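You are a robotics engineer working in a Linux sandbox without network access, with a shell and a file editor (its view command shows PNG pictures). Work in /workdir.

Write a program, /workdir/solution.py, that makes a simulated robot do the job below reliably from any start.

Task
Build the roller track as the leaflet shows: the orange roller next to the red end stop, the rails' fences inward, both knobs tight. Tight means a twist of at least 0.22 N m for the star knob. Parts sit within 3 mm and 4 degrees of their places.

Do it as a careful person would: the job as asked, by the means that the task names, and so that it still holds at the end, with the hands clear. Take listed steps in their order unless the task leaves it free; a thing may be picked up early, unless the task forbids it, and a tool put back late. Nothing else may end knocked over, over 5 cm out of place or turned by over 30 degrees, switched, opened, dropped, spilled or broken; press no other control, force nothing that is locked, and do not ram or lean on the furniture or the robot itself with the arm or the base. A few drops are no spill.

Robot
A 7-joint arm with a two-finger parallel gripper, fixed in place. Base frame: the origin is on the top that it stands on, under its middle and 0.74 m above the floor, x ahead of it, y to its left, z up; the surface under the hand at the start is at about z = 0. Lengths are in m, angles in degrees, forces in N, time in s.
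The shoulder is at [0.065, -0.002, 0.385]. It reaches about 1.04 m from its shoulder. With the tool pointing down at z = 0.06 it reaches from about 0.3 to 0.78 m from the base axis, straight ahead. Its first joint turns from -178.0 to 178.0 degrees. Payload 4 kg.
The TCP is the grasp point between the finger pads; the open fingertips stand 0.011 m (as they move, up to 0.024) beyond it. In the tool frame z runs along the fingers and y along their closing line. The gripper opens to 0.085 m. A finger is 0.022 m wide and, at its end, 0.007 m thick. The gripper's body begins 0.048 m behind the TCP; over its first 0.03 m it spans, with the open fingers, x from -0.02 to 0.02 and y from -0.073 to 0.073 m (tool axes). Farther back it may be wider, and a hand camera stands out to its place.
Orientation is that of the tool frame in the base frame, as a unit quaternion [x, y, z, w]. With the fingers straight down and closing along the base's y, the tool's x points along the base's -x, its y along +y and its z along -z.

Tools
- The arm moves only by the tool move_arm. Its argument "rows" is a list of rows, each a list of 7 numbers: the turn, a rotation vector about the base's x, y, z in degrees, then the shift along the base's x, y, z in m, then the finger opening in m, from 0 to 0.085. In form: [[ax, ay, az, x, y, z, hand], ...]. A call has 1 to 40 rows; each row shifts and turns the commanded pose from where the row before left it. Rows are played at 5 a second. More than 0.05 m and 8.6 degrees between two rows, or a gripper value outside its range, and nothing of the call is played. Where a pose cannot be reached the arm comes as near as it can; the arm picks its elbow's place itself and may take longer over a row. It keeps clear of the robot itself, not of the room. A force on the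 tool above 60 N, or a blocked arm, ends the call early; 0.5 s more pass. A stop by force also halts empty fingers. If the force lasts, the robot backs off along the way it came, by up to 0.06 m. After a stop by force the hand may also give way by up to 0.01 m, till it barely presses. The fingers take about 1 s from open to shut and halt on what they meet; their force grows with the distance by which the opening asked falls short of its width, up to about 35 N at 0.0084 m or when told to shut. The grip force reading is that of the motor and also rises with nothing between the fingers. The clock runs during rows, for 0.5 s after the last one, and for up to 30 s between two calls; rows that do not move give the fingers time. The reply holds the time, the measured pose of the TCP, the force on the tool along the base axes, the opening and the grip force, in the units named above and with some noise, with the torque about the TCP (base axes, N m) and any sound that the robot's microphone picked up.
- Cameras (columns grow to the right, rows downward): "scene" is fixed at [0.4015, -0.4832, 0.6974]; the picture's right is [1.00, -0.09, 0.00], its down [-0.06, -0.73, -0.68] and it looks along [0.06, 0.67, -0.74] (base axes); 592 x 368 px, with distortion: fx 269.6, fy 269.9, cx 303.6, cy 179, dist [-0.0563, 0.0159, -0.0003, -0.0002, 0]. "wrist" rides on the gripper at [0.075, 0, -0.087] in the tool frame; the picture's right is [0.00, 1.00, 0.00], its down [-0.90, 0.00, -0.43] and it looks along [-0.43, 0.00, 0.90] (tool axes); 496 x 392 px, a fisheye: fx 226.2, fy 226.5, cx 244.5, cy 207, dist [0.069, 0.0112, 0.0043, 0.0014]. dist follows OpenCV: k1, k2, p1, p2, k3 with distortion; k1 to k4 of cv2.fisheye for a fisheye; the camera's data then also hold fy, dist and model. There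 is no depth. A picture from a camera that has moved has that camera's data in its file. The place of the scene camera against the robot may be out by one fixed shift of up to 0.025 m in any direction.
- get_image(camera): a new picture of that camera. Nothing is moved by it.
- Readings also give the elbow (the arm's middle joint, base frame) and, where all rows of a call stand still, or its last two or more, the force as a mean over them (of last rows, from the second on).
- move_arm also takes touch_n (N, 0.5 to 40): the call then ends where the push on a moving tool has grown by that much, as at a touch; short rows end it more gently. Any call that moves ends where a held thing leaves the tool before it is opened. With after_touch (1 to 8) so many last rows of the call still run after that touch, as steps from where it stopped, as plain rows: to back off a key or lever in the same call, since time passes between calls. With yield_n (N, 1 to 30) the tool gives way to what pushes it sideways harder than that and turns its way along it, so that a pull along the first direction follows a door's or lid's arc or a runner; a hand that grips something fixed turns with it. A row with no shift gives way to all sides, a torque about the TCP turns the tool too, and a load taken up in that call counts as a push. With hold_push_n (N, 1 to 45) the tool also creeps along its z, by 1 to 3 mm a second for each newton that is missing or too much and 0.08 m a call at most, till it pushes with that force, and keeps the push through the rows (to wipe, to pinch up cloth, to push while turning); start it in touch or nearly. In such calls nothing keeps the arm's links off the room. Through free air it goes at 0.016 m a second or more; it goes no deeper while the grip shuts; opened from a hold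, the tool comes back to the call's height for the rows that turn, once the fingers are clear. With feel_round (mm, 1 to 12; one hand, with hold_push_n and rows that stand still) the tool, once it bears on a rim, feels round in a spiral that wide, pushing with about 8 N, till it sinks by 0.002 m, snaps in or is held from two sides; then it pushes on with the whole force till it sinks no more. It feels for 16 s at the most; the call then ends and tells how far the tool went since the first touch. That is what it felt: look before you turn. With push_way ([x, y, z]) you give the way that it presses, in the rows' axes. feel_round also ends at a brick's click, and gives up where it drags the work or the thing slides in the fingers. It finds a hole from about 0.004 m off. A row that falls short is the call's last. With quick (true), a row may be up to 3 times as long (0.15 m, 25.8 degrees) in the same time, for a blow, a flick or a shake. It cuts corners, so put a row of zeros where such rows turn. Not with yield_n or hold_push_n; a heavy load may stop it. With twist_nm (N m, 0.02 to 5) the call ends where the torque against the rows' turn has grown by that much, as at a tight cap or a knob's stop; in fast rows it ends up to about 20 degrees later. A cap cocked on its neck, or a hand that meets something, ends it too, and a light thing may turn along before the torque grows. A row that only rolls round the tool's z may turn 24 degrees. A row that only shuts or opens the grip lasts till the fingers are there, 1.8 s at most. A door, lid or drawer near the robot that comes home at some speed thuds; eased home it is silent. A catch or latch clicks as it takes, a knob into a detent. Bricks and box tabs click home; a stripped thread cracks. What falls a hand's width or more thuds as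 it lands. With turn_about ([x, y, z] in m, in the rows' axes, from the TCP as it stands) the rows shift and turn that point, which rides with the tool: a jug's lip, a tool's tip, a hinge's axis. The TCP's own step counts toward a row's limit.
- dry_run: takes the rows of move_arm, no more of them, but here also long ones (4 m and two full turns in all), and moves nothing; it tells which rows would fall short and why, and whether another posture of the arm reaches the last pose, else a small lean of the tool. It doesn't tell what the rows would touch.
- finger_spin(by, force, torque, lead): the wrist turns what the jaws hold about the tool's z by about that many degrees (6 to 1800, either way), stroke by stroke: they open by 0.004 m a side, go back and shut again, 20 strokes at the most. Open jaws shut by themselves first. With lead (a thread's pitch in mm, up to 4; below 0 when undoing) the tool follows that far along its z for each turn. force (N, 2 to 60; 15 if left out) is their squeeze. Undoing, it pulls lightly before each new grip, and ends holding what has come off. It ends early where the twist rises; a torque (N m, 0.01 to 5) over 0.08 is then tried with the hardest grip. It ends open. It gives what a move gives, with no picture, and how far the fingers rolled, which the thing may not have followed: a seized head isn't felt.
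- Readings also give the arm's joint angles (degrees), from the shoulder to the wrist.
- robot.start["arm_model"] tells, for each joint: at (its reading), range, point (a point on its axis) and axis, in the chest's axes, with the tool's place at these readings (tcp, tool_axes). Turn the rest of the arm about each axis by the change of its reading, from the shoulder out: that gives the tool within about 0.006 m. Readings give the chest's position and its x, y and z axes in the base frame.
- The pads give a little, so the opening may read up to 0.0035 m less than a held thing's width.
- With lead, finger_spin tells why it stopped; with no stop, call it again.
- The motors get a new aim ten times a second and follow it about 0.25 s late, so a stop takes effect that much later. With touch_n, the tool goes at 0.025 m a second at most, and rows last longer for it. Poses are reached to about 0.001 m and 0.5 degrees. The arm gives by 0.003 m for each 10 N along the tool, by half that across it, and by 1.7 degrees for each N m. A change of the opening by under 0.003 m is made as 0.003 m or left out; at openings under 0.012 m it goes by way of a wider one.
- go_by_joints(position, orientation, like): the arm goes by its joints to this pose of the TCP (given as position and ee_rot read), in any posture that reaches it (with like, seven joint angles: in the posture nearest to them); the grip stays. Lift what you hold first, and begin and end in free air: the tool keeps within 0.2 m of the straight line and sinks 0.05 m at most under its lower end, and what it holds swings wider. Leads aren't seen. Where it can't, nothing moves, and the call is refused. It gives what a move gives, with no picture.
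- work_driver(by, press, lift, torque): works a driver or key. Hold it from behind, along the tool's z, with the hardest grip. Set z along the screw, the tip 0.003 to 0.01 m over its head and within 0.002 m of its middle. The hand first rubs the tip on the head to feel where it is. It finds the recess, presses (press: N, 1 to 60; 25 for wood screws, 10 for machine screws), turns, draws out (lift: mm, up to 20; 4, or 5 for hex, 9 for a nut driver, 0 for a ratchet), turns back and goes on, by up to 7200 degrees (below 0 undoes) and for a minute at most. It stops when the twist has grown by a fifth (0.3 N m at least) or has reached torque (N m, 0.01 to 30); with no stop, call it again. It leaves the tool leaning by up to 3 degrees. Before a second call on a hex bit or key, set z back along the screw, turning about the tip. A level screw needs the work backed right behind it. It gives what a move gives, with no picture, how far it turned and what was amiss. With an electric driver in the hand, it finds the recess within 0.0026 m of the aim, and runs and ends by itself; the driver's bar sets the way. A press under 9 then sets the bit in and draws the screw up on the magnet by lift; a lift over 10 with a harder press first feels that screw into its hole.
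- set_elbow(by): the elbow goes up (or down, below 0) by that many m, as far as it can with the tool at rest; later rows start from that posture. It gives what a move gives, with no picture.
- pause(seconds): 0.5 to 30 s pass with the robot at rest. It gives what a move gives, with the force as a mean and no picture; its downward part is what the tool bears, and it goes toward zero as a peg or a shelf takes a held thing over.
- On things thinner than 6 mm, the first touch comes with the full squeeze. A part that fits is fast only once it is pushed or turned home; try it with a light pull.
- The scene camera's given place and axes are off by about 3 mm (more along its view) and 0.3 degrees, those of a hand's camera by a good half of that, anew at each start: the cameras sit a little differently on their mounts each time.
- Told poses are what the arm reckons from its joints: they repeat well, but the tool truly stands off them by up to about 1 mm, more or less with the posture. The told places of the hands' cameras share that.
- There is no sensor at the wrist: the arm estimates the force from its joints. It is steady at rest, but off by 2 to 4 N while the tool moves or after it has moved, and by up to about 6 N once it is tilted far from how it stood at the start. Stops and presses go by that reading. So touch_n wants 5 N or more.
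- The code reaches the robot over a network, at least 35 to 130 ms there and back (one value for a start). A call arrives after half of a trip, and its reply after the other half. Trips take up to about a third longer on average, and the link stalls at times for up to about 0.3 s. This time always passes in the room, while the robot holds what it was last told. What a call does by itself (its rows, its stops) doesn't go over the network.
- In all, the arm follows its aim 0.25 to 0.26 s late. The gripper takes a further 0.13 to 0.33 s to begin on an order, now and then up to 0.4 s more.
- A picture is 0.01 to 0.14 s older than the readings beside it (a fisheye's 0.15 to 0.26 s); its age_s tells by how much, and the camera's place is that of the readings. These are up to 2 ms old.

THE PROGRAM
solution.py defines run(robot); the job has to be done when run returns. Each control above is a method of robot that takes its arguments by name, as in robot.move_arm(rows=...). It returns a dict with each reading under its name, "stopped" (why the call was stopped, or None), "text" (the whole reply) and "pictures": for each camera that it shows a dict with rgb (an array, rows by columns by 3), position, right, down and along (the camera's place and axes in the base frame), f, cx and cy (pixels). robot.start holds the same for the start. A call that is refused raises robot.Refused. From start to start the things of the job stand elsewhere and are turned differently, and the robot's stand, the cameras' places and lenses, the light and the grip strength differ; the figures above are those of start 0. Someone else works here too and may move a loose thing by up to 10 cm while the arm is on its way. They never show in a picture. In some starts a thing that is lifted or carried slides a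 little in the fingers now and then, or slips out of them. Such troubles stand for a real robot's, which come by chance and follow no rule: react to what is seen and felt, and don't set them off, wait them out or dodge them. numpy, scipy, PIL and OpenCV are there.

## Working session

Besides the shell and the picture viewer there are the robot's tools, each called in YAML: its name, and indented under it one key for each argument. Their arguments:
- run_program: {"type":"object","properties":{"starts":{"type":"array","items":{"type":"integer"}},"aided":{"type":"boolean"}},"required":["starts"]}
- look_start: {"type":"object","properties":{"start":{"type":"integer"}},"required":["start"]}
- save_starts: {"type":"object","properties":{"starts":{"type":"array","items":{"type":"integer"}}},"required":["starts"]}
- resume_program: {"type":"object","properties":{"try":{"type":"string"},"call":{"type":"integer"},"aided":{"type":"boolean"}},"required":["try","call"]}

Start 0 reads:
time: 0.0
position: [0.1958, 0.4851, 0.2838]
ee_rot: [0.002, 1.0, 0.0, 0.001]
force: [0.0, 0.0, 0.0]
ft_torque: [0.0, 0.0, 0.0]
grip_width: 0.0853
grip_force: 0.1
joint angles: [67.9, 33.0, -10.2, 85.1, 6.4, 62.4, 100.3]
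elbow: [0.151, 0.2093, 0.7381]
chest position: [-0.0001, 0.0001, 0.3847]
chest axes: [[1.0, -0.0002, 0.0], [0.0002, 1.0, 0.0], [0.0, 0.0, 1.0]]
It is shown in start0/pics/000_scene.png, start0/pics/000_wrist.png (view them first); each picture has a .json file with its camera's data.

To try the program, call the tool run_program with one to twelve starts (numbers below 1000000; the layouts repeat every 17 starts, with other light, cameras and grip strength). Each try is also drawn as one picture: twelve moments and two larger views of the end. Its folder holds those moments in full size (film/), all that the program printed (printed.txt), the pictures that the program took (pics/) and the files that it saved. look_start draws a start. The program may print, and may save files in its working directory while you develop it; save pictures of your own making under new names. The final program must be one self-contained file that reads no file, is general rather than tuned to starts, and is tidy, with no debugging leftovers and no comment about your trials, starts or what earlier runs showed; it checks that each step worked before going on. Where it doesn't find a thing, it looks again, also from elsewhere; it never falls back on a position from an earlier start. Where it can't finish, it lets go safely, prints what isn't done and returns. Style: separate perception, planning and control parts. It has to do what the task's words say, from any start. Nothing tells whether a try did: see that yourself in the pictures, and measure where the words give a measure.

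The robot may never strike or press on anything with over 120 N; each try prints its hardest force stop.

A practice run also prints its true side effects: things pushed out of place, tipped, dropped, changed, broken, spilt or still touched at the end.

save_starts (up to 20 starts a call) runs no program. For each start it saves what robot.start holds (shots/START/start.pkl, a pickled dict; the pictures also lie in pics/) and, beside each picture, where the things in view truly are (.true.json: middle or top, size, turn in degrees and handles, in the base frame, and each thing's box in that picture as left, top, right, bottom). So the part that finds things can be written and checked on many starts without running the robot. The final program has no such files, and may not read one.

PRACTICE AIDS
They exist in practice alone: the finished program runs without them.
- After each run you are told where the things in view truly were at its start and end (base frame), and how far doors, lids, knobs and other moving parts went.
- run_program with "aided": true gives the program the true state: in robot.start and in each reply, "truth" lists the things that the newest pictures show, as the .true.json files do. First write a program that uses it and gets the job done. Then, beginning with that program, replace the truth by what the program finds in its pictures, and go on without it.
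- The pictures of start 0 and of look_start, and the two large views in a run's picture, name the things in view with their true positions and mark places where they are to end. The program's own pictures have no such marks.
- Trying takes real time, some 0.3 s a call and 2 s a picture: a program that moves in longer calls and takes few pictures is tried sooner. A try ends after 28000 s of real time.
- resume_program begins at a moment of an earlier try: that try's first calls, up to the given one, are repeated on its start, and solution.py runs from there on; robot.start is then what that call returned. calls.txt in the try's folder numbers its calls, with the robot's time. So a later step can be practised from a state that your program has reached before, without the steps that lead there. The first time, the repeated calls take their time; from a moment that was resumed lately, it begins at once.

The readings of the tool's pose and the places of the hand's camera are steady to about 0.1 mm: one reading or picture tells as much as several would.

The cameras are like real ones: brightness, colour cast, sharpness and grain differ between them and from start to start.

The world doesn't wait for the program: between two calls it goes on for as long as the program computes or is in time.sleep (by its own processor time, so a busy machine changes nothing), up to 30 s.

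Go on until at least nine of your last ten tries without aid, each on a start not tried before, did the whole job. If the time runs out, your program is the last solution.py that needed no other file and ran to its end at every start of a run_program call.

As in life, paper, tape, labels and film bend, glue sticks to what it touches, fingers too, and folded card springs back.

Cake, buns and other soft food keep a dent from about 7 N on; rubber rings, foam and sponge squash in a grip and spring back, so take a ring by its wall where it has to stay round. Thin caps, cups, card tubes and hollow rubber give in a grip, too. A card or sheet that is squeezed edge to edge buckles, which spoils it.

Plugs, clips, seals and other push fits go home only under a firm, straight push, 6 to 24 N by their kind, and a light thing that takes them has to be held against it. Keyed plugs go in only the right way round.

```bash
cd /workdir; ls -laR . | head -100; cat start0/pics/*.json; nproc; free -g; python3 -V; pip list 2>/dev/null
```

```text
.:
total 16
drwxr-xr-x  4 agent agent 4096 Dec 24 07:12 .
drwxr-xr-x 22 root  root  4096 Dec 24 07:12 ..
drwxr-xr-x  2 agent agent 4096 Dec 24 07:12 pics
drwxr-xr-x  3 agent agent 4096 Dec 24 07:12 start0

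./pics:
total 8
drwxr-xr-x 2 agent agent 4096 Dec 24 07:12 .
drwxr-xr-x 4 agent agent 4096 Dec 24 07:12 ..

./start0:
total 12
drwxr-xr-x 3 agent agent 4096 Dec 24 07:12 .
drwxr-xr-x 4 agent agent 4096 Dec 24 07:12 ..
drwxr-xr-x 2 agent agent 4096 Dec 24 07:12 pics

./start0/pics:
total 560
drwxr-xr-x 2 agent agent   4096 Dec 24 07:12 .
drwxr-xr-x 3 agent agent   4096 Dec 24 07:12 ..
-rw-r--r-- 1 agent agent    277 Jan  1  1970 000_scene.json
-rw-r--r-- 1 agent agent 306132 Jan  1  1970 000_scene.png
-rw-r--r-- 1 agent agent    269 Jan  1  1970 000_wrist.json
-rw-r--r-- 1 agent agent 249620 Jan  1  1970 000_wrist.png
{"position": [0.4015, -0.4832, 0.6974], "right": [0.9962, -0.087, 0.0], "down": [-0.0641, -0.7336, -0.6766], "along": [0.0589, 0.674, -0.7364], "f": 269.6, "cx": 303.6, "cy": 179.0, "fy": 269.9, "dist": [-0.0563, 0.0159, -0.0003, -0.0002, 0], "model": "radial", "age_s": 0.079}{"position": [0.1211, 0.4852, 0.3709], "right": [0.0027, 1.0, 0.0017], "down": [0.9012, -0.0031, 0.4335], "along": [0.4335, 0.0004, -0.9012], "f": 226.2, "cx": 244.5, "cy": 207.0, "fy": 226.5, "dist": [0.069, 0.0112, 0.0043, 0.0014], "model": "fisheye", "age_s": 0.239}2
               total        used        free      shared  buff/cache   available
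Mem:               3           0           3           0           0           3
Swap:              0           0           0
Python 3.13.15
```

View /workdir/start0/pics/000_scene.png

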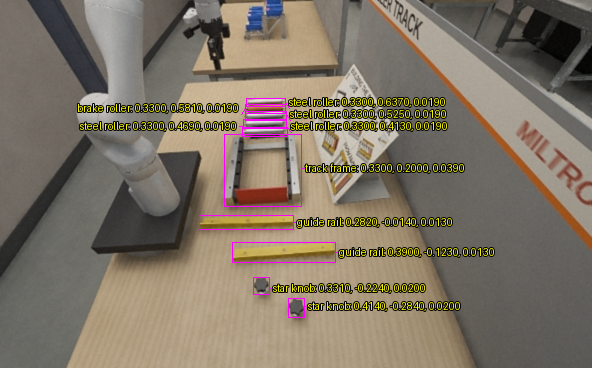

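View /workdir/start0/pics/000_wrist.png

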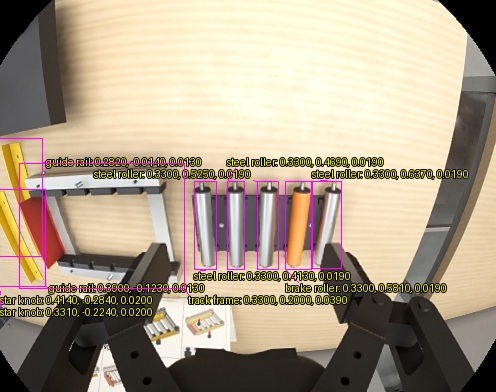

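save_starts:
  starts: [0,1,2,3,4,5,6,7,8,9,10,11,12,13,14,15,16]

```text
shots/0: start.pkl, pics/000_scene.true.json, pics/000_wrist.true.json
shots/1: start.pkl, pics/000_scene.true.json, pics/000_wrist.true.json
shots/2: start.pkl, pics/000_scene.true.json, pics/000_wrist.true.json
shots/3: start.pkl, pics/000_scene.true.json, pics/000_wrist.true.json
shots/4: start.pkl, pics/000_scene.true.json, pics/000_wrist.true.json
shots/5: start.pkl, pics/000_scene.true.json, pics/000_wrist.true.json
shots/6: start.pkl, pics/000_scene.true.json, pics/000_wrist.true.json
shots/7: start.pkl, pics/000_scene.true.json, pics/000_wrist.true.json
shots/8: start.pkl, pics/000_scene.true.json, pics/000_wrist.true.json
shots/9: start.pkl, pics/000_scene.true.json, pics/000_wrist.true.json
shots/10: start.pkl, pics/000_scene.true.json, pics/000_wrist.true.json
shots/11: start.pkl, pics/000_scene.true.json, pics/000_wrist.true.json
shots/12: start.pkl, pics/000_scene.true.json, pics/000_wrist.true.json
shots/13: start.pkl, pics/000_scene.true.json, pics/000_wrist.true.json
shots/14: start.pkl, pics/000_scene.true.json, pics/000_wrist.true.json
shots/15: start.pkl, pics/000_scene.true.json, pics/000_wrist.true.json
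shots/16: start.pkl, pics/000_scene.true.json, pics/000_wrist.true.json
```

```bash
cd /workdir; ls -R shots | head -40; ls pics | head; cat shots/0/*.json; python3 -c "import cv2, scipy, numpy, PIL; print(cv2.__version__, scipy.__version__, numpy.__version__, PIL.__version__)"; python3 -c "import matplotlib"
```

```text
shots:
0
1
10
11
12
13
14
15
16
2
3
4
5
6
7
8
9

shots/0:
pics
start.pkl

shots/0/pics:
000_scene.json
000_scene.png
000_scene.true.json
000_wrist.json
000_wrist.png
000_wrist.true.json

shots/1:
pics
start.pkl

shots/1/pics:
000_scene.json
000_scene.png
000_scene.true.json
000_wrist.json
4.12.0 1.16.1 2.3.5 12.3.0cat: 'shots/0/*.json': No such file or directory
Traceback (most recent call last):
  File "<string>", line 1, in <module>
    import matplotlib
ModuleNotFoundError: No module named 'matplotlib'
```

```bash
cd /workdir; cat shots/0/pics/000_scene.true.json; echo; python3 -c "
import pickle
d=pickle.load(open('shots/0/start.pkl','rb'))
for k,v in d.items():
    if k=='pictures':
        for c,p in v.items(): print(c,{a:(b if a!='rgb' else b.shape) for a,b in p.items()})
    else: print(k,':',v)
"
python3 -c "
import cv2,numpy as np
ims=[cv2.imread(f'shots/{i}/pics/000_scene.png') for i in range(17)]
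print([i.shape for i in ims])
ims=[cv2.resize(i,(592,368)) for i in ims]+[np.zeros((368,592,3),np.uint8)]
cv2.imwrite('m1.png',np.vstack([np.hstack(ims[r*3:r*3+3]) for r in range(3)]))
cv2.imwrite('m2.png',np.vstack([np.hstack(ims[r*3:r*3+3]) for r in range(3,6)]))
ims=[cv2.imread(f'shots/{i}/pics/000_wrist.png') for i in range(17)]
print([i.shape for i in ims])
ims=[cv2.resize(i,(496,392)) for i in ims]+[np.zeros((392,496,3),np.uint8)]
cv2.imwrite('m3.png',np.vstack([np.hstack(ims[r*3:r*3+3]) for r in range(3)]))
cv2.imwrite('m4.png',np.vstack([np.hstack(ims[r*3:r*3+3]) for r in range(3,6)]))
"
```

```text
{"time_s": 0.0, "things": [{"name": "steel roller", "centre": [0.33, 0.637, 0.019], "size": [0.03, 0.03, 0.182], "yaw": -90.0, "tilt": 90, "foot_top_z": [0.004, 0.034], "box": [246, 98, 285, 106]}, {"name": "steel roller", "centre": [0.33, 0.413, 0.019], "size": [0.03, 0.03, 0.182], "yaw": -90.0, "tilt": 90, "foot_top_z": [0.004, 0.034], "box": [242, 127, 287, 136]}, {"name": "steel roller", "centre": [0.33, 0.525, 0.019], "size": [0.03, 0.03, 0.182], "yaw": -90.0, "tilt": 90, "foot_top_z": [0.004, 0.034], "box": [245, 111, 286, 120]}, {"name": "steel roller", "centre": [0.33, 0.469, 0.019], "size": [0.03, 0.03, 0.182], "yaw": -90.0, "tilt": 90, "foot_top_z": [0.004, 0.034], "box": [243, 119, 286, 128]}, {"name": "brake roller", "centre": [0.33, 0.581, 0.019], "size": [0.03, 0.03, 0.182], "yaw": -90.0, "tilt": 90, "foot_top_z": [0.004, 0.034], "box": [245, 104, 285, 113]}, {"name": "guide rail", "centre": [0.282, -0.014, 0.013], "size": [0.28, 0.038, 0.025], "yaw": -3.0, "tilt": 0, "foot_top_z": [0.0, 0.025], "box": [199, 215, 293, 229]}, {"name": "guide rail", "centre": [0.39, -0.123, 0.013], "size": [0.28, 0.038, 0.025], "yaw": 0.0, "tilt": 0, "foot_top_z": [0.0, 0.025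], "box": [232, 242, 335, 262]}, {"name": "star knob", "centre": [0.414, -0.284, 0.02], "size": [0.037, 0.032, 0.039], "yaw": 42.0, "tilt": 0, "foot_top_z": [0.0, 0.039], "box": [288, 298, 304, 317]}, {"name": "star knob", "centre": [0.331, -0.224, 0.02], "size": [0.037, 0.032, 0.039], "yaw": -117.0, "tilt": 0, "foot_top_z": [0.0, 0.039], "box": [253, 277, 269, 294]}, {"name": "track frame", "centre": [0.33, 0.2, 0.039], "size": [0.3, 0.236, 0.078], "yaw": -90.0, "tilt": 0, "foot_top_z": [0.0, 0.078], "box": [224, 134, 301, 206]}]}
stopped : None
text : time: 0.0
position: [0.1958, 0.4851, 0.2838]
ee_rot: [0.002, 1.0, 0.0, 0.001]
force: [0.0, 0.0, 0.0]
ft_torque: [0.0, 0.0, 0.0]
grip_width: 0.0853
grip_force: 0.1
joint angles: [67.9, 33.0, -10.2, 85.1, 6.4, 62.4, 100.3]
elbow: [0.151, 0.2093, 0.7381]
chest position: [-0.0001, 0.0001, 0.3847]
chest axes: [[1.0, -0.0002, 0.0], [0.0002, 1.0, 0.0], [0.0, 0.0, 1.0]]
time : 0.0
position : [0.1958, 0.4851, 0.2838]
ee_rot : [0.002, 1.0, 0.0, 0.001]
force : [0.0, 0.0, 0.0]
ft_torque : [0.0, 0.0, 0.0]
grip_width : 0.0853
grip_force : 0.1
joint angles : [67.9, 33.0, -10.2, 85.1, 6.4, 62.4, 100.3]
elbow : [0.151, 0.2093, 0.7381]
chest position : [-0.0001, 0.0001, 0.3847]
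chest axes : [[1.0, -0.0002, 0.0], [0.0002, 1.0, 0.0], [0.0, 0.0, 1.0]]
scene {'position': array([ 0.4015, -0.4832,  0.6974]), 'right': array([ 0.9962, -0.087 ,  0.    ]), 'down': array([-0.0641, -0.7336, -0.6766]), 'along': array([ 0.0589,  0.674 , -0.7364]), 'f': 269.6, 'cx': 303.6, 'cy': 179.0, 'fy': 269.9, 'dist': array([-0.0563,  0.0159, -0.0003, -0.0002,  0.    ]), 'model': 'radial', 'age_s': 0.079, 'rgb': (368, 592, 3)}
wrist {'position': array([0.1211, 0.4852, 0.3709]), 'right': array([0.0027, 1.    , 0.0017]), 'down': array([ 0.9012, -0.0031,  0.4335]), 'along': array([ 4.335e-01,  4.000e-04, -9.012e-01]), 'f': 226.2, 'cx': 244.5, 'cy': 207.0, 'fy': 226.5, 'dist': array([0.069 , 0.0112, 0.0043, 0.0014]), 'model': 'fisheye', 'age_s': 0.239, 'rgb': (392, 496, 3)}
arm_model : {'at': [67.94, 32.98, -10.25, 85.14, 6.38, 62.39, 100.28], 'range': [[-175.0, 175.0], [-126.0, 126.0], [-175.0, 175.0], [2.0, 145.0], [-175.0, 175.0], [-117.0, 117.0], [-175.0, 175.0]], 'point': [[0.06, 0.0, -0.1283], [0.065, -0.002, 0.0], [0.1139, 0.1017, 0.1765], [0.1507, 0.2093, 0.3536], [0.1783, 0.3925, 0.2578], [0.1953, 0.4848, 0.2088], [0.1954, 0.485, 0.0413]], 'axis': [[0.0, 0.0, 1.0], [-0.9268, 0.3756, 0.0], [-0.2044, -0.5045, -0.8389], [-0.9681, 0.2313, 0.0969], [-0.1619, -0.8716, 0.4627], [-0.9833, 0.1818, -0.0017], [-0.0018, -0.0006, 1.0]], 'slides': [False, False, False, False, False, False, False], 'tcp': [0.1957, 0.485, -0.1007], 'tool_axes': [[-1.0, 0.0034, -0.0018], [0.0034, 1.0, 0.0006], [0.0018, 0.0006, -1.0]]}
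[(368, 592, 3), (368, 592, 3), (368, 592, 3), (368, 592, 3), (368, 592, 3), (368, 592, 3), (368, 592, 3), (368, 592, 3), (368, 592, 3), (368, 592, 3), (368, 592, 3), (368, 592, 3), (368, 592, 3), (368, 592, 3), (368, 592, 3), (368, 592, 3), (368, 592, 3)]
[(392, 496, 3), (392, 496, 3), (392, 496, 3), (392, 496, 3), (392, 496, 3), (392, 496, 3), (392, 496, 3), (392, 496, 3), (392, 496, 3), (392, 496, 3), (392, 496, 3), (392, 496, 3), (392, 496, 3), (392, 496, 3), (392, 496, 3), (392, 496, 3), (392, 496, 3)]
```

View /workdir/m1.png

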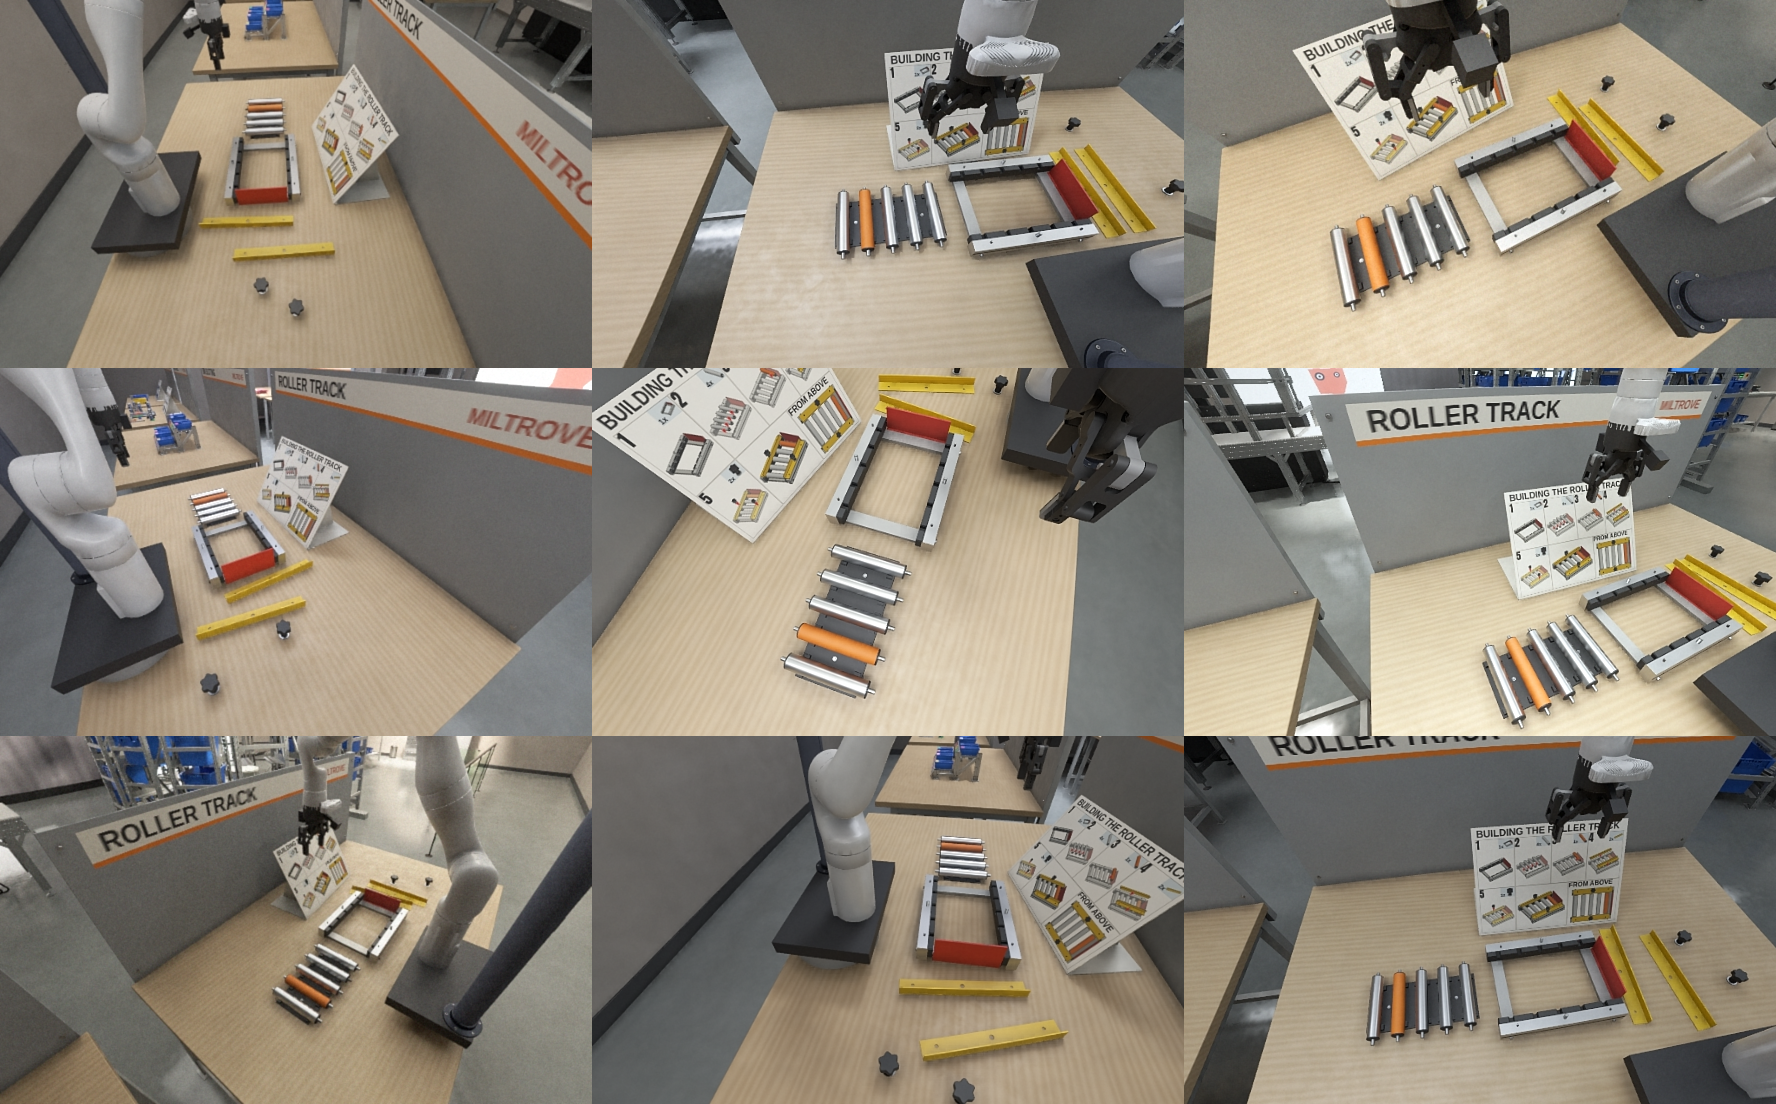

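View /workdir/m3.png

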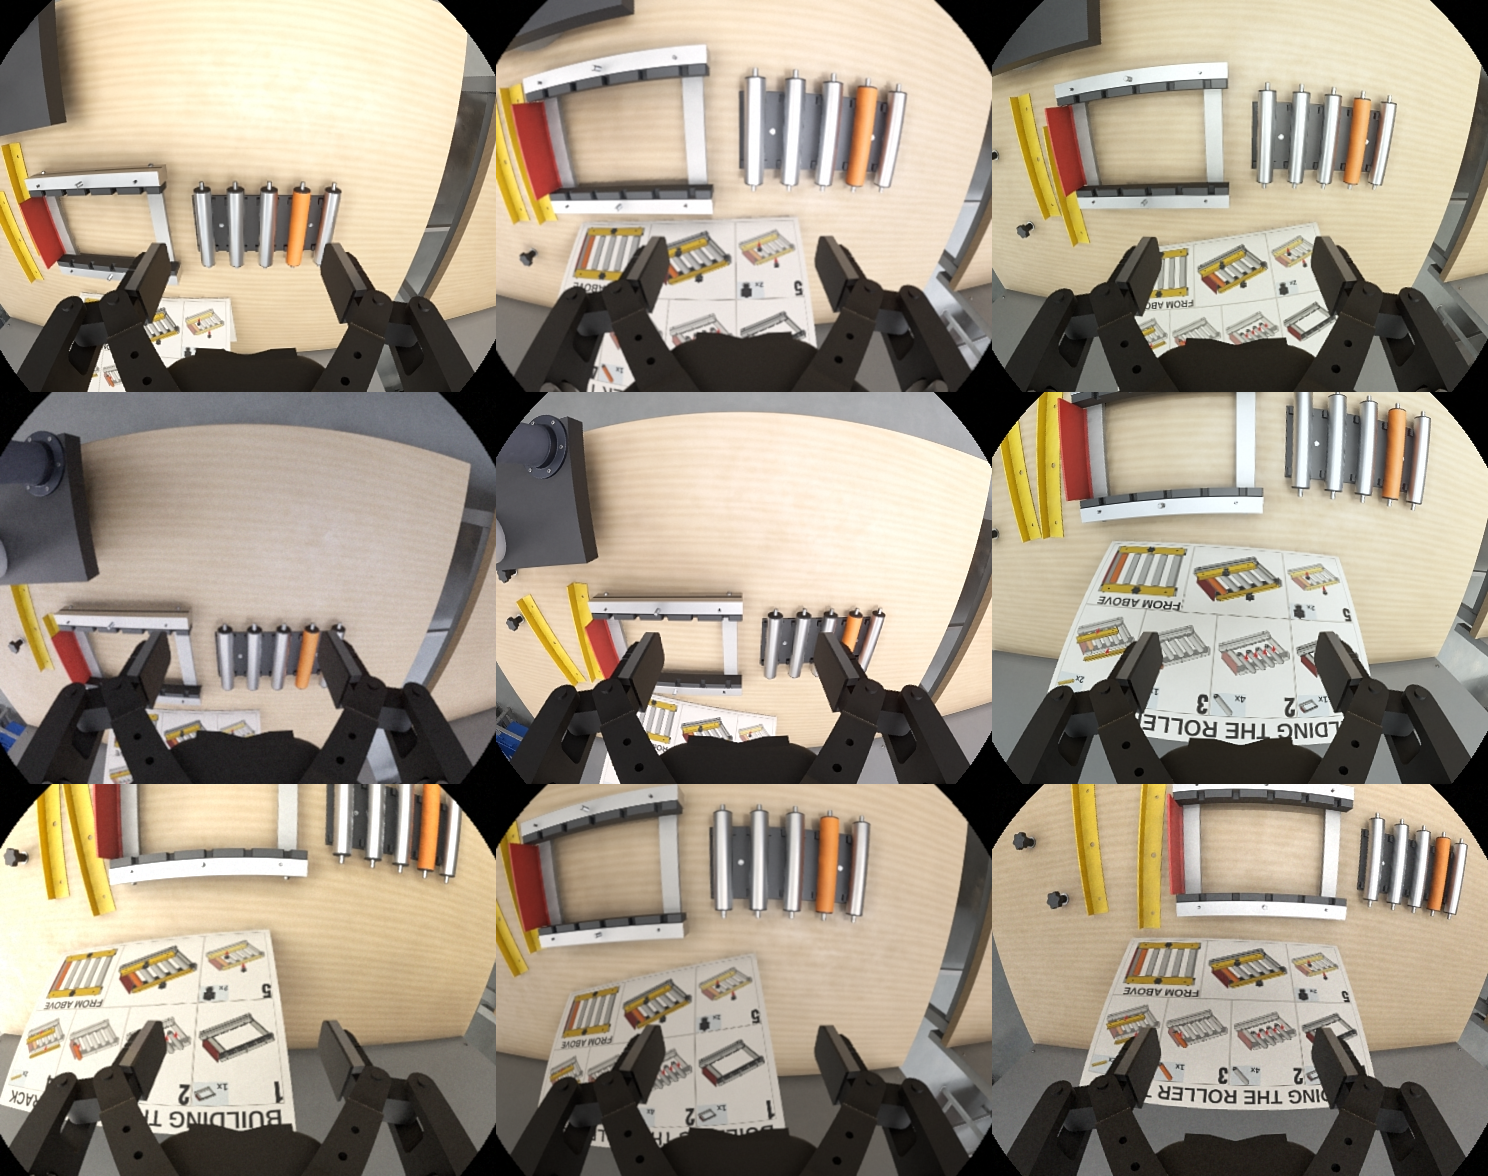

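```bash
cd /workdir; python3 -c "
import json,pickle
for i in range(17):
    d=pickle.load(open(f'shots/{i}/start.pkl','rb'))
    print('==',i,d['position'],d['ee_rot'],d['joint angles'],'scene',d['pictures']['scene']['position'], 'f',d['pictures']['wrist']['f'], d['chest position'])
    seen={}
    for c in ('scene','wrist'):
        for t in json.load(open(f'shots/{i}/pics/000_{c}.true.json'))['things']:
            seen[(t['name'],tuple(t['centre']))]=t
    s=''
    for k in sorted(seen):
        t=seen[k]
        if 'roller' in t['name']: s+=' %s%s'%(t['name'][0],t['centre'][:2])
    print('   ',s)
    for k in sorted(seen):
        t=seen[k]
        if 'roller' not in t['name']: print('   ',t['name'],t['centre'],t['size'],t['yaw'],{a:b for a,b in t.items() if a not in('name','centre','size','yaw','box','foot_top_z','tilt')})
"
```

```text
== 0 [0.1958, 0.4851, 0.2838] [0.002, 1.0, 0.0, 0.001] [67.9, 33.0, -10.2, 85.1, 6.4, 62.4, 100.3] scene [ 0.4015 -0.4832  0.6974] f 226.2 [-0.0001, 0.0001, 0.3847]
     b[0.33, 0.581] s[0.33, 0.413] s[0.33, 0.469] s[0.33, 0.525] s[0.33, 0.637]
    guide rail [0.282, -0.014, 0.013] [0.28, 0.038, 0.025] -3.0 {}
    guide rail [0.39, -0.123, 0.013] [0.28, 0.038, 0.025] 0.0 {}
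    star knob [0.331, -0.224, 0.02] [0.037, 0.032, 0.039] -117.0 {}
    star knob [0.414, -0.284, 0.02] [0.037, 0.032, 0.039] 42.0 {}
    track frame [0.33, 0.2, 0.039] [0.3, 0.236, 0.078] -90.0 {}
== 1 [0.317, 0.3424, 0.2593] [0.0, 1.0, -0.001, 0.0] [47.6, 26.0, -7.5, 102.6, 4.2, 51.7, 123.0] scene [0.0638 0.4983 0.535 ] f 226.2 [-0.0001, -0.0, 0.3848]
     b[0.28, 0.531] s[0.28, 0.363] s[0.28, 0.419] s[0.28, 0.475] s[0.28, 0.587]
    guide rail [0.298, -0.07, 0.013] [0.28, 0.038, 0.025] 2.0 {}
    guide rail [0.3, -0.156, 0.013] [0.28, 0.038, 0.025] -1.0 {}
    leaflet [0.528, 0.236, 0.133] [0.42, 0.193, 0.265] -88.0 {}
    star knob [0.26, -0.322, 0.02] [0.037, 0.032, 0.039] 6.0 {}
    star knob [0.531, -0.177, 0.02] [0.037, 0.032, 0.039] 26.0 {}
    track frame [0.28, 0.15, 0.039] [0.3, 0.236, 0.078] -90.0 {}
== 2 [0.2994, 0.4119, 0.3132] [0.0, 1.0, 0.001, 0.0] [54.2, 27.7, -8.4, 88.2, 4.3, 64.4, 116.5] scene [0.0612 0.4945 0.534 ] f 226.2 [-0.0001, -0.0001, 0.3847]
     b[0.28, 0.631] s[0.28, 0.463] s[0.28, 0.519] s[0.28, 0.575] s[0.28, 0.687]
    guide rail [0.298, -0.024, 0.013] [0.28, 0.038, 0.025] 1.0 {}
    guide rail [0.372, 0.046, 0.013] [0.28, 0.038, 0.025] -3.0 {}
    leaflet [0.582, 0.389, 0.133] [0.42, 0.193, 0.265] -80.0 {}
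    star knob [0.274, -0.17, 0.02] [0.037, 0.032, 0.039] -96.0 {}
    star knob [0.468, -0.126, 0.02] [0.037, 0.032, 0.039] -19.0 {}
    track frame [0.28, 0.25, 0.039] [0.3, 0.236, 0.078] -90.0 {}
== 3 [0.0932, 0.4483, 0.2895] [0.0, 1.0, 0.0, 0.0] [81.3, 25.9, -6.3, 95.9, 3.2, 58.4, 91.4] scene [ 0.2296 -0.4832  0.5399] f 226.2 [0.0001, -0.0, 0.3848]
     b[0.33, 0.581] s[0.33, 0.413] s[0.33, 0.469] s[0.33, 0.525] s[0.33, 0.637]
    guide rail [0.281, -0.093, 0.013] [0.28, 0.038, 0.025] -8.0 {}
    guide rail [0.374, 0.005, 0.013] [0.28, 0.038, 0.025] 3.0 {}
    star knob [0.145, -0.219, 0.02] [0.037, 0.032, 0.039] -29.0 {}
    star knob [0.328, -0.179, 0.02] [0.037, 0.032, 0.039] -169.0 {}
    track frame [0.33, 0.2, 0.039] [0.3, 0.236, 0.078] -90.0 {}
== 4 [0.117, 0.4442, 0.3042] [0.001, 1.0, -0.001, 0.0] [78.0, 24.7, -6.4, 94.7, 3.1, 60.8, 94.6] scene [0.2226 0.6416 0.5323] f 226.2 [-0.0001, 0.0001, 0.3847]
     b[0.33, 0.681] s[0.33, 0.513] s[0.33, 0.569] s[0.33, 0.625] s[0.33, 0.737]
    guide rail [0.329, 0.087, 0.013] [0.28, 0.038, 0.025] -8.0 {}
    guide rail [0.354, -0.044, 0.013] [0.28, 0.038, 0.025] 15.0 {}
    star knob [0.151, -0.095, 0.02] [0.037, 0.032, 0.039] -124.0 {}
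    star knob [0.283, -0.14, 0.02] [0.037, 0.032, 0.039] -111.0 {}
    track frame [0.33, 0.3, 0.039] [0.3, 0.236, 0.078] -90.0 {}
== 5 [0.4477, 0.2118, 0.3079] [0.0, 1.0, 0.0, 0.0] [7.0, 27.0, -31.4, 94.9, 15.5, 62.5, 137.1] scene [0.0687 0.6428 0.5408] f 226.2 [-0.0002, 0.0001, 0.3848]
     b[0.28, 0.481] s[0.28, 0.313] s[0.28, 0.369] s[0.28, 0.425] s[0.28, 0.537]
    guide rail [0.28, -0.225, 0.013] [0.28, 0.038, 0.025] 4.0 {}
    guide rail [0.283, -0.136, 0.013] [0.28, 0.038, 0.025] -7.0 {}
    leaflet [0.553, 0.183, 0.133] [0.42, 0.193, 0.265] -94.0 {}
    star knob [0.248, -0.332, 0.02] [0.037, 0.032, 0.039] -22.0 {}
    star knob [0.392, -0.349, 0.02] [0.037, 0.032, 0.039] 40.0 {}
    track frame [0.28, 0.1, 0.039] [0.3, 0.236, 0.078] -90.0 {}
== 6 [0.5418, -0.0428, 0.3012] [0.0, 1.0, 0.0, 0.0] [22.8, 33.7, 45.3, 89.2, -25.2, 67.7, -152.6] scene [0.0616 0.6346 0.6998] f 226.2 [-0.0002, -0.0001, 0.3848]
     b[0.33, 0.281] s[0.33, 0.113] s[0.33, 0.169] s[0.33, 0.225] s[0.33, 0.337]
    guide rail [0.314, -0.392, 0.013] [0.28, 0.038, 0.025] 0.0 {}
    guide rail [0.357, -0.313, 0.013] [0.28, 0.038, 0.025] 9.0 {}
    leaflet [0.645, -0.202, 0.133] [0.42, 0.193, 0.265] -86.0 {}
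    star knob [0.215, -0.563, 0.02] [0.037, 0.032, 0.039] -128.0 {}
    star knob [0.359, -0.48, 0.02] [0.037, 0.032, 0.039] -173.0 {}
    track frame [0.33, -0.1, 0.039] [0.3, 0.236, 0.078] -90.0 {}
== 7 [0.4503, 0.341, 0.3097] [0.0, 1.0, 0.001, 0.001] [35.7, 33.2, -9.0, 79.5, 5.3, 67.7, 134.8] scene [ 0.2172 -0.4819  0.5388] f 226.2 [-0.0, -0.0, 0.3849]
     b[0.33, 0.481] s[0.33, 0.313] s[0.33, 0.369] s[0.33, 0.425] s[0.33, 0.537]
    guide rail [0.322, -0.114, 0.013] [0.28, 0.038, 0.025] 7.0 {}
    guide rail [0.377, -0.223, 0.013] [0.28, 0.038, 0.025] 17.0 {}
    leaflet [0.62, 0.179, 0.133] [0.42, 0.193, 0.265] -79.0 {}
    star knob [0.19, -0.304, 0.02] [0.037, 0.032, 0.039] -11.0 {}
    star knob [0.315, -0.329, 0.02] [0.037, 0.032, 0.039] -94.0 {}
    track frame [0.33, 0.1, 0.039] [0.3, 0.236, 0.078] -90.0 {}
== 8 [0.4805, 0.2528, 0.3529] [0.001, 1.0, 0.0, 0.0] [15.3, 29.5, -25.4, 80.2, 12.8, 73.2, 138.4] scene [0.0653 0.4976 0.6961] f 226.2 [-0.0001, -0.0001, 0.3851]
     b[0.33, 0.681] s[0.33, 0.513] s[0.33, 0.569] s[0.33, 0.625] s[0.33, 0.737]
    guide rail [0.294, -0.033, 0.013] [0.28, 0.038, 0.025] 3.0 {}
    guide rail [0.333, 0.096, 0.013] [0.28, 0.038, 0.025] -5.0 {}
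    leaflet [0.594, 0.246, 0.133] [0.42, 0.193, 0.265] -92.0 {}
    star knob [0.256, -0.191, 0.02] [0.037, 0.032, 0.039] -147.0 {}
    star knob [0.393, -0.116, 0.02] [0.037, 0.032, 0.039] 37.0 {}
    track frame [0.33, 0.3, 0.039] [0.3, 0.236, 0.078] -90.0 {}
== 9 [0.128, 0.4944, 0.344] [0.0, 1.0, 0.001, 0.0] [82.6, 28.5, 1.0, 80.2, -0.5, 71.2, 98.4] scene [ 0.2122 -0.6322  0.54  ] f 226.2 [-0.0001, 0.0001, 0.385]
     b[0.33, 0.531] s[0.33, 0.363] s[0.33, 0.419] s[0.33, 0.475] s[0.33, 0.587]
    guide rail [0.299, -0.07, 0.013] [0.28, 0.038, 0.025] 10.0 {}
    guide rail [0.393, -0.187, 0.013] [0.28, 0.038, 0.025] -14.0 {}
    star knob [0.153, -0.342, 0.02] [0.037, 0.032, 0.039] 101.0 {}
    star knob [0.36, -0.35, 0.02] [0.037, 0.032, 0.039] 175.0 {}
== 10 [0.1316, 0.4406, 0.2984] [0.0, 1.0, 0.0, 0.0] [76.0, 24.9, -6.5, 95.7, 3.2, 59.6, 96.4] scene [0.3877 0.6418 0.5356] f 226.2 [0.0, 0.0, 0.385]
     b[0.33, 0.581] s[0.33, 0.413] s[0.33, 0.469] s[0.33, 0.525] s[0.33, 0.637]
    guide rail [0.276, -0.036, 0.013] [0.28, 0.038, 0.025] -1.0 {}
    guide rail [0.349, -0.099, 0.013] [0.28, 0.038, 0.025] -2.0 {}
    star knob [0.282, -0.17, 0.02] [0.037, 0.032, 0.039] -129.0 {}
    star knob [0.525, -0.213, 0.02] [0.037, 0.032, 0.039] -48.0 {}
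    track frame [0.33, 0.2, 0.039] [0.3, 0.236, 0.078] -90.0 {}
== 11 [0.46, -0.0224, 0.3621] [0.001, 1.0, 0.002, 0.002] [-52.1, 39.7, -84.0, 95.7, 39.9, 81.5, 143.0] scene [0.0578 0.4868 0.696 ] f 226.2 [0.0, 0.0002, 0.3846]
     b[0.33, 0.481] s[0.33, 0.313] s[0.33, 0.369] s[0.33, 0.425] s[0.33, 0.537]
    guide rail [0.304, -0.129, 0.013] [0.28, 0.038, 0.025] -179.0 {}
    guide rail [0.415, -0.206, 0.013] [0.28, 0.038, 0.025] -6.0 {}
    leaflet [0.634, 0.097, 0.133] [0.42, 0.193, 0.265] -94.0 {}
    star knob [0.203, -0.228, 0.02] [0.037, 0.032, 0.039] 177.0 {}
    star knob [0.306, -0.354, 0.02] [0.037, 0.032, 0.039] 79.0 {}
    track frame [0.33, 0.1, 0.039] [0.3, 0.236, 0.078] -90.0 {}
== 12 [0.5248, 0.1405, 0.3527] [-0.001, 1.0, 0.0, 0.0] [-10.8, 34.1, -47.4, 80.8, 25.2, 75.9, 142.5] scene [ 0.3963 -0.4826  0.6982] f 226.2 [0.0001, -0.0001, 0.3848]
     b[0.28, 0.531] s[0.28, 0.363] s[0.28, 0.419] s[0.28, 0.475] s[0.28, 0.587]
    guide rail [0.23, -0.099, 0.013] [0.28, 0.038, 0.025] 1.0 {}
    guide rail [0.27, -0.165, 0.013] [0.28, 0.038, 0.025] 3.0 {}
    leaflet [0.566, 0.209, 0.133] [0.42, 0.193, 0.265] -73.0 {}
    star knob [0.229, -0.311, 0.02] [0.037, 0.032, 0.039] 85.0 {}
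    star knob [0.434, -0.236, 0.02] [0.037, 0.032, 0.039] 19.0 {}
    track frame [0.28, 0.15, 0.039] [0.3, 0.236, 0.078] -90.0 {}
== 13 [0.4167, 0.3324, 0.2925] [0.0, 1.0, 0.0, 0.0] [37.0, 30.4, -9.1, 87.8, 5.2, 62.2, 132.7] scene [ 0.233  -0.4885  0.6977] f 226.2 [0.0001, -0.0, 0.3849]
     b[0.33, 0.581] s[0.33, 0.413] s[0.33, 0.469] s[0.33, 0.525] s[0.33, 0.637]
    guide rail [0.26, -0.116, 0.013] [0.28, 0.038, 0.025] -13.0 {}
    guide rail [0.293, 0.003, 0.013] [0.28, 0.038, 0.025] -3.0 {}
    leaflet [0.581, 0.273, 0.133] [0.42, 0.193, 0.265] -95.0 {}
    star knob [0.249, -0.235, 0.02] [0.037, 0.032, 0.039] 175.0 {}
    star knob [0.312, -0.22, 0.02] [0.037, 0.032, 0.039] 110.0 {}
    track frame [0.33, 0.2, 0.039] [0.3, 0.236, 0.078] -90.0 {}
== 14 [0.0427, 0.4356, 0.2601] [0.0, 1.0, 0.0, 0.0] [85.2, 26.9, -9.8, 101.0, 5.6, 52.5, 82.7] scene [0.3942 0.4976 0.5315] f 226.2 [-0.0, -0.0002, 0.3848]
     b[0.33, 0.681] s[0.33, 0.513] s[0.33, 0.569] s[0.33, 0.625] s[0.33, 0.737]
    guide rail [0.29, 0.108, 0.013] [0.28, 0.038, 0.025] 2.0 {}
    guide rail [0.424, -0.027, 0.013] [0.28, 0.038, 0.025] -27.0 {}
    star knob [0.288, -0.17, 0.02] [0.037, 0.032, 0.039] -59.0 {}
    star knob [0.423, -0.155, 0.02] [0.037, 0.032, 0.039] -138.0 {}
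    track frame [0.33, 0.3, 0.039] [0.3, 0.236, 0.078] -90.0 {}
== 15 [0.2316, -0.4358, 0.3115] [0.0, 1.0, 0.0, 0.0] [-66.9, 26.3, 2.6, 90.3, -1.3, 63.4, -110.1] scene [ 0.0524 -0.4956  0.6913] f 226.2 [-0.0001, 0.0, 0.3848]
     b[0.573, 0.107] s[0.455, -0.012] s[0.494, 0.028] s[0.534, 0.067] s[0.613, 0.146]
    guide rail [0.031, -0.32, 0.013] [0.28, 0.038, 0.025] -55.0 {}
    guide rail [0.13, -0.305, 0.013] [0.28, 0.038, 0.025] -43.0 {}
    leaflet [0.453, -0.462, 0.133] [0.42, 0.193, 0.265] -134.0 {}
    star knob [-0.104, -0.353, 0.02] [0.037, 0.032, 0.039] 168.0 {}
    star knob [0.095, -0.617, 0.02] [0.037, 0.032, 0.039] -117.0 {}
    track frame [0.304, -0.163, 0.039] [0.3, 0.236, 0.078] -135.0 {}
== 16 [0.3273, 0.3189, 0.256] [0.0, 1.0, 0.0, 0.0] [43.4, 25.1, -8.9, 105.1, 4.9, 50.2, 125.3] scene [0.0496 0.6367 0.5347] f 226.2 [-0.0, 0.0001, 0.3849]
     b[0.33, 0.531] s[0.33, 0.363] s[0.33, 0.419] s[0.33, 0.475] s[0.33, 0.587]
    guide rail [0.275, -0.077, 0.013] [0.28, 0.038, 0.025] -175.0 {}
    guide rail [0.32, -0.148, 0.013] [0.28, 0.038, 0.025] -3.0 {}
    leaflet [0.626, 0.1, 0.133] [0.42, 0.193, 0.265] -96.0 {}
    star knob [0.231, -0.304, 0.02] [0.037, 0.032, 0.039] 112.0 {}
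    star knob [0.436, -0.244, 0.02] [0.037, 0.032, 0.039] 29.0 {}
    track frame [0.33, 0.15, 0.039] [0.3, 0.236, 0.078] -90.0 {}
```

View /workdir/m2.png

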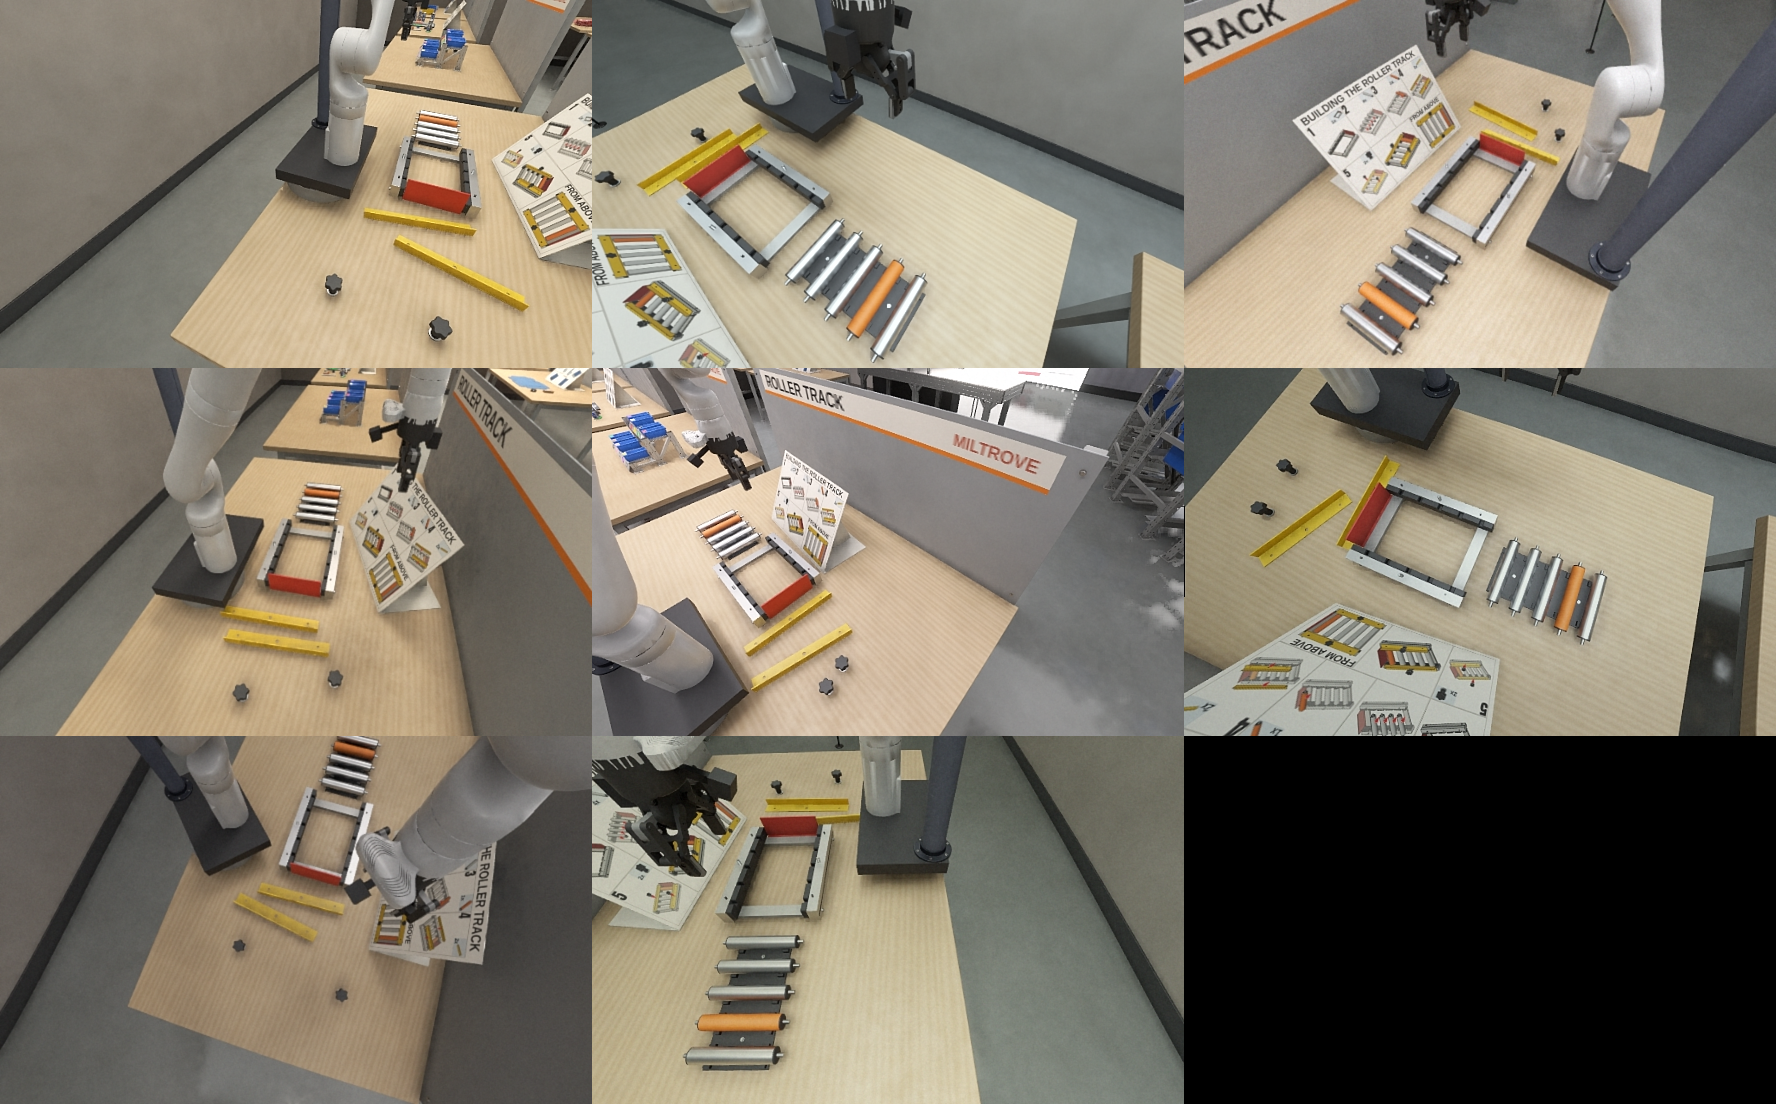

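```bash
mkdir -p /workdir/dev; cd /workdir; cat > dev/base.py <<'EOF'
import numpy as np, cv2, pickle, time
from scipy.spatial.transform import Rotation as Rot

def down(yaw, pitch=0.0):
    """tool orientation, fingers down; yaw 0: closing along base y, camera toward -x"""
    return Rot.from_euler('z', yaw, degrees=True) * Rot.from_euler('y', pitch, degrees=True) * Rot.from_quat([0, 1, 0, 0])

class Arm:
    def __init__(s, robot):
        s.r = robot; s.last = robot.start; s.grip = min(0.085, robot.start['grip_width']); s.log = []
    @property
    def p(s): return np.array(s.last['position'], float)
    @property
    def R(s): return Rot.from_quat(s.last['ee_rot'])
    def rows(s, rows, **k):
        s.last = s.r.move_arm(rows=[[float(v) for v in r] for r in rows], **k); s.grip = rows[-1][6]
        return s.last
    def go(s, p, R=None, grip=None, step=0.04, astep=8.0, **k):
        R = s.R if R is None else R
        g = s.grip if grip is None else grip
        d = np.array(p) - s.p; a = (R * s.R.inv()).as_rotvec(degrees=True)
        n = int(max(1, np.ceil(np.linalg.norm(d) / step), np.ceil(np.linalg.norm(a) / astep)))
        rows = [list(a / n) + list(d / n) + [g]] * n
        while rows:
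            s.rows(rows[:40], **k); rows = rows[40:]
            if s.last['stopped']: break
        return s.last
    def show(s, tag=''):
        l = s.last
        print(tag, 't', l['time'], 'p', l['position'], 'q', l['ee_rot'], 'F', l['force'], 'T', l['ft_torque'], 'g', l['grip_width'], l['grip_force'], 'J', l['joint angles'], 'stop', l['stopped'])
    def snap(s, name, cam='wrist'):
        r = s.r.get_image(camera=cam)
        s.log.append((name, r))
        pickle.dump(s.log, open('log.pkl', 'wb'))
        return r
EOF
cat dev/base.py > solution.py; cat >> solution.py <<'EOF'

def run(robot):
    a = Arm(robot)
    print([k for k in robot.start])
    print([k for k in dir(robot) if not k.startswith('_')])
    r = a.go([0.33, 0.2, 0.25], down(0)); print(r['text']); print(list(r), list(r.get('pictures', {})))
    a.rows([[0]*6+[0.085]]*2); a.show()
    r = a.snap('top'); print(r['text']); print(list(r))
    a.go([0.42, 0.2, 0.22], down(0, -25)); a.show(); a.snap('leaf1')
    a.go([0.44, 0.3, 0.22], down(0, -25)); a.show(); a.snap('leaf2')
    a.go([0.44, 0.12, 0.22], down(0, -25)); a.show(); a.snap('leaf3')
    a.go([0.36, 0.2, 0.13], down(0, 0)); a.show(); a.snap('f1')
    a.go([0.27, 0.2, 0.11], down(0, 0)); a.show(); a.snap('f2')
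    a.go([0.27, 0.3, 0.11], down(0, 0)); a.show(); a.snap('f3')
    a.go([0.27, 0.1, 0.12], down(0, 0)); a.show(); a.snap('f4')
    a.go([0.30, -0.014, 0.12], down(0, 0)); a.show()
    a.go([0.30, -0.014, 0.07], down(0, 0)); a.show(); a.snap('r1')
    a.go([0.39, -0.123, 0.07], down(0, 0)); a.show(); a.snap('r2')
    a.go([0.35, -0.224, 0.07], down(0, 0)); a.show(); a.snap('k1')
    a.go([0.35, -0.224, 0.15], down(0, 0)); a.show()
    a.go([0.35, 0.47, 0.15], down(0, 0)); a.show()
    a.go([0.33, 0.47, 0.07], down(0, 0)); a.show(); a.snap('ro1')
    a.go([0.33, 0.47, 0.15], down(0, 0)); a.show()
    a.go([0.33, 0.25, 0.15], down(-90, 0)); a.show(); a.snap('s1')
    a.go([0.24, 0.22, 0.10], down(-90, 0)); a.show(); a.snap('s2')
EOF
```

```text
(no output)
```

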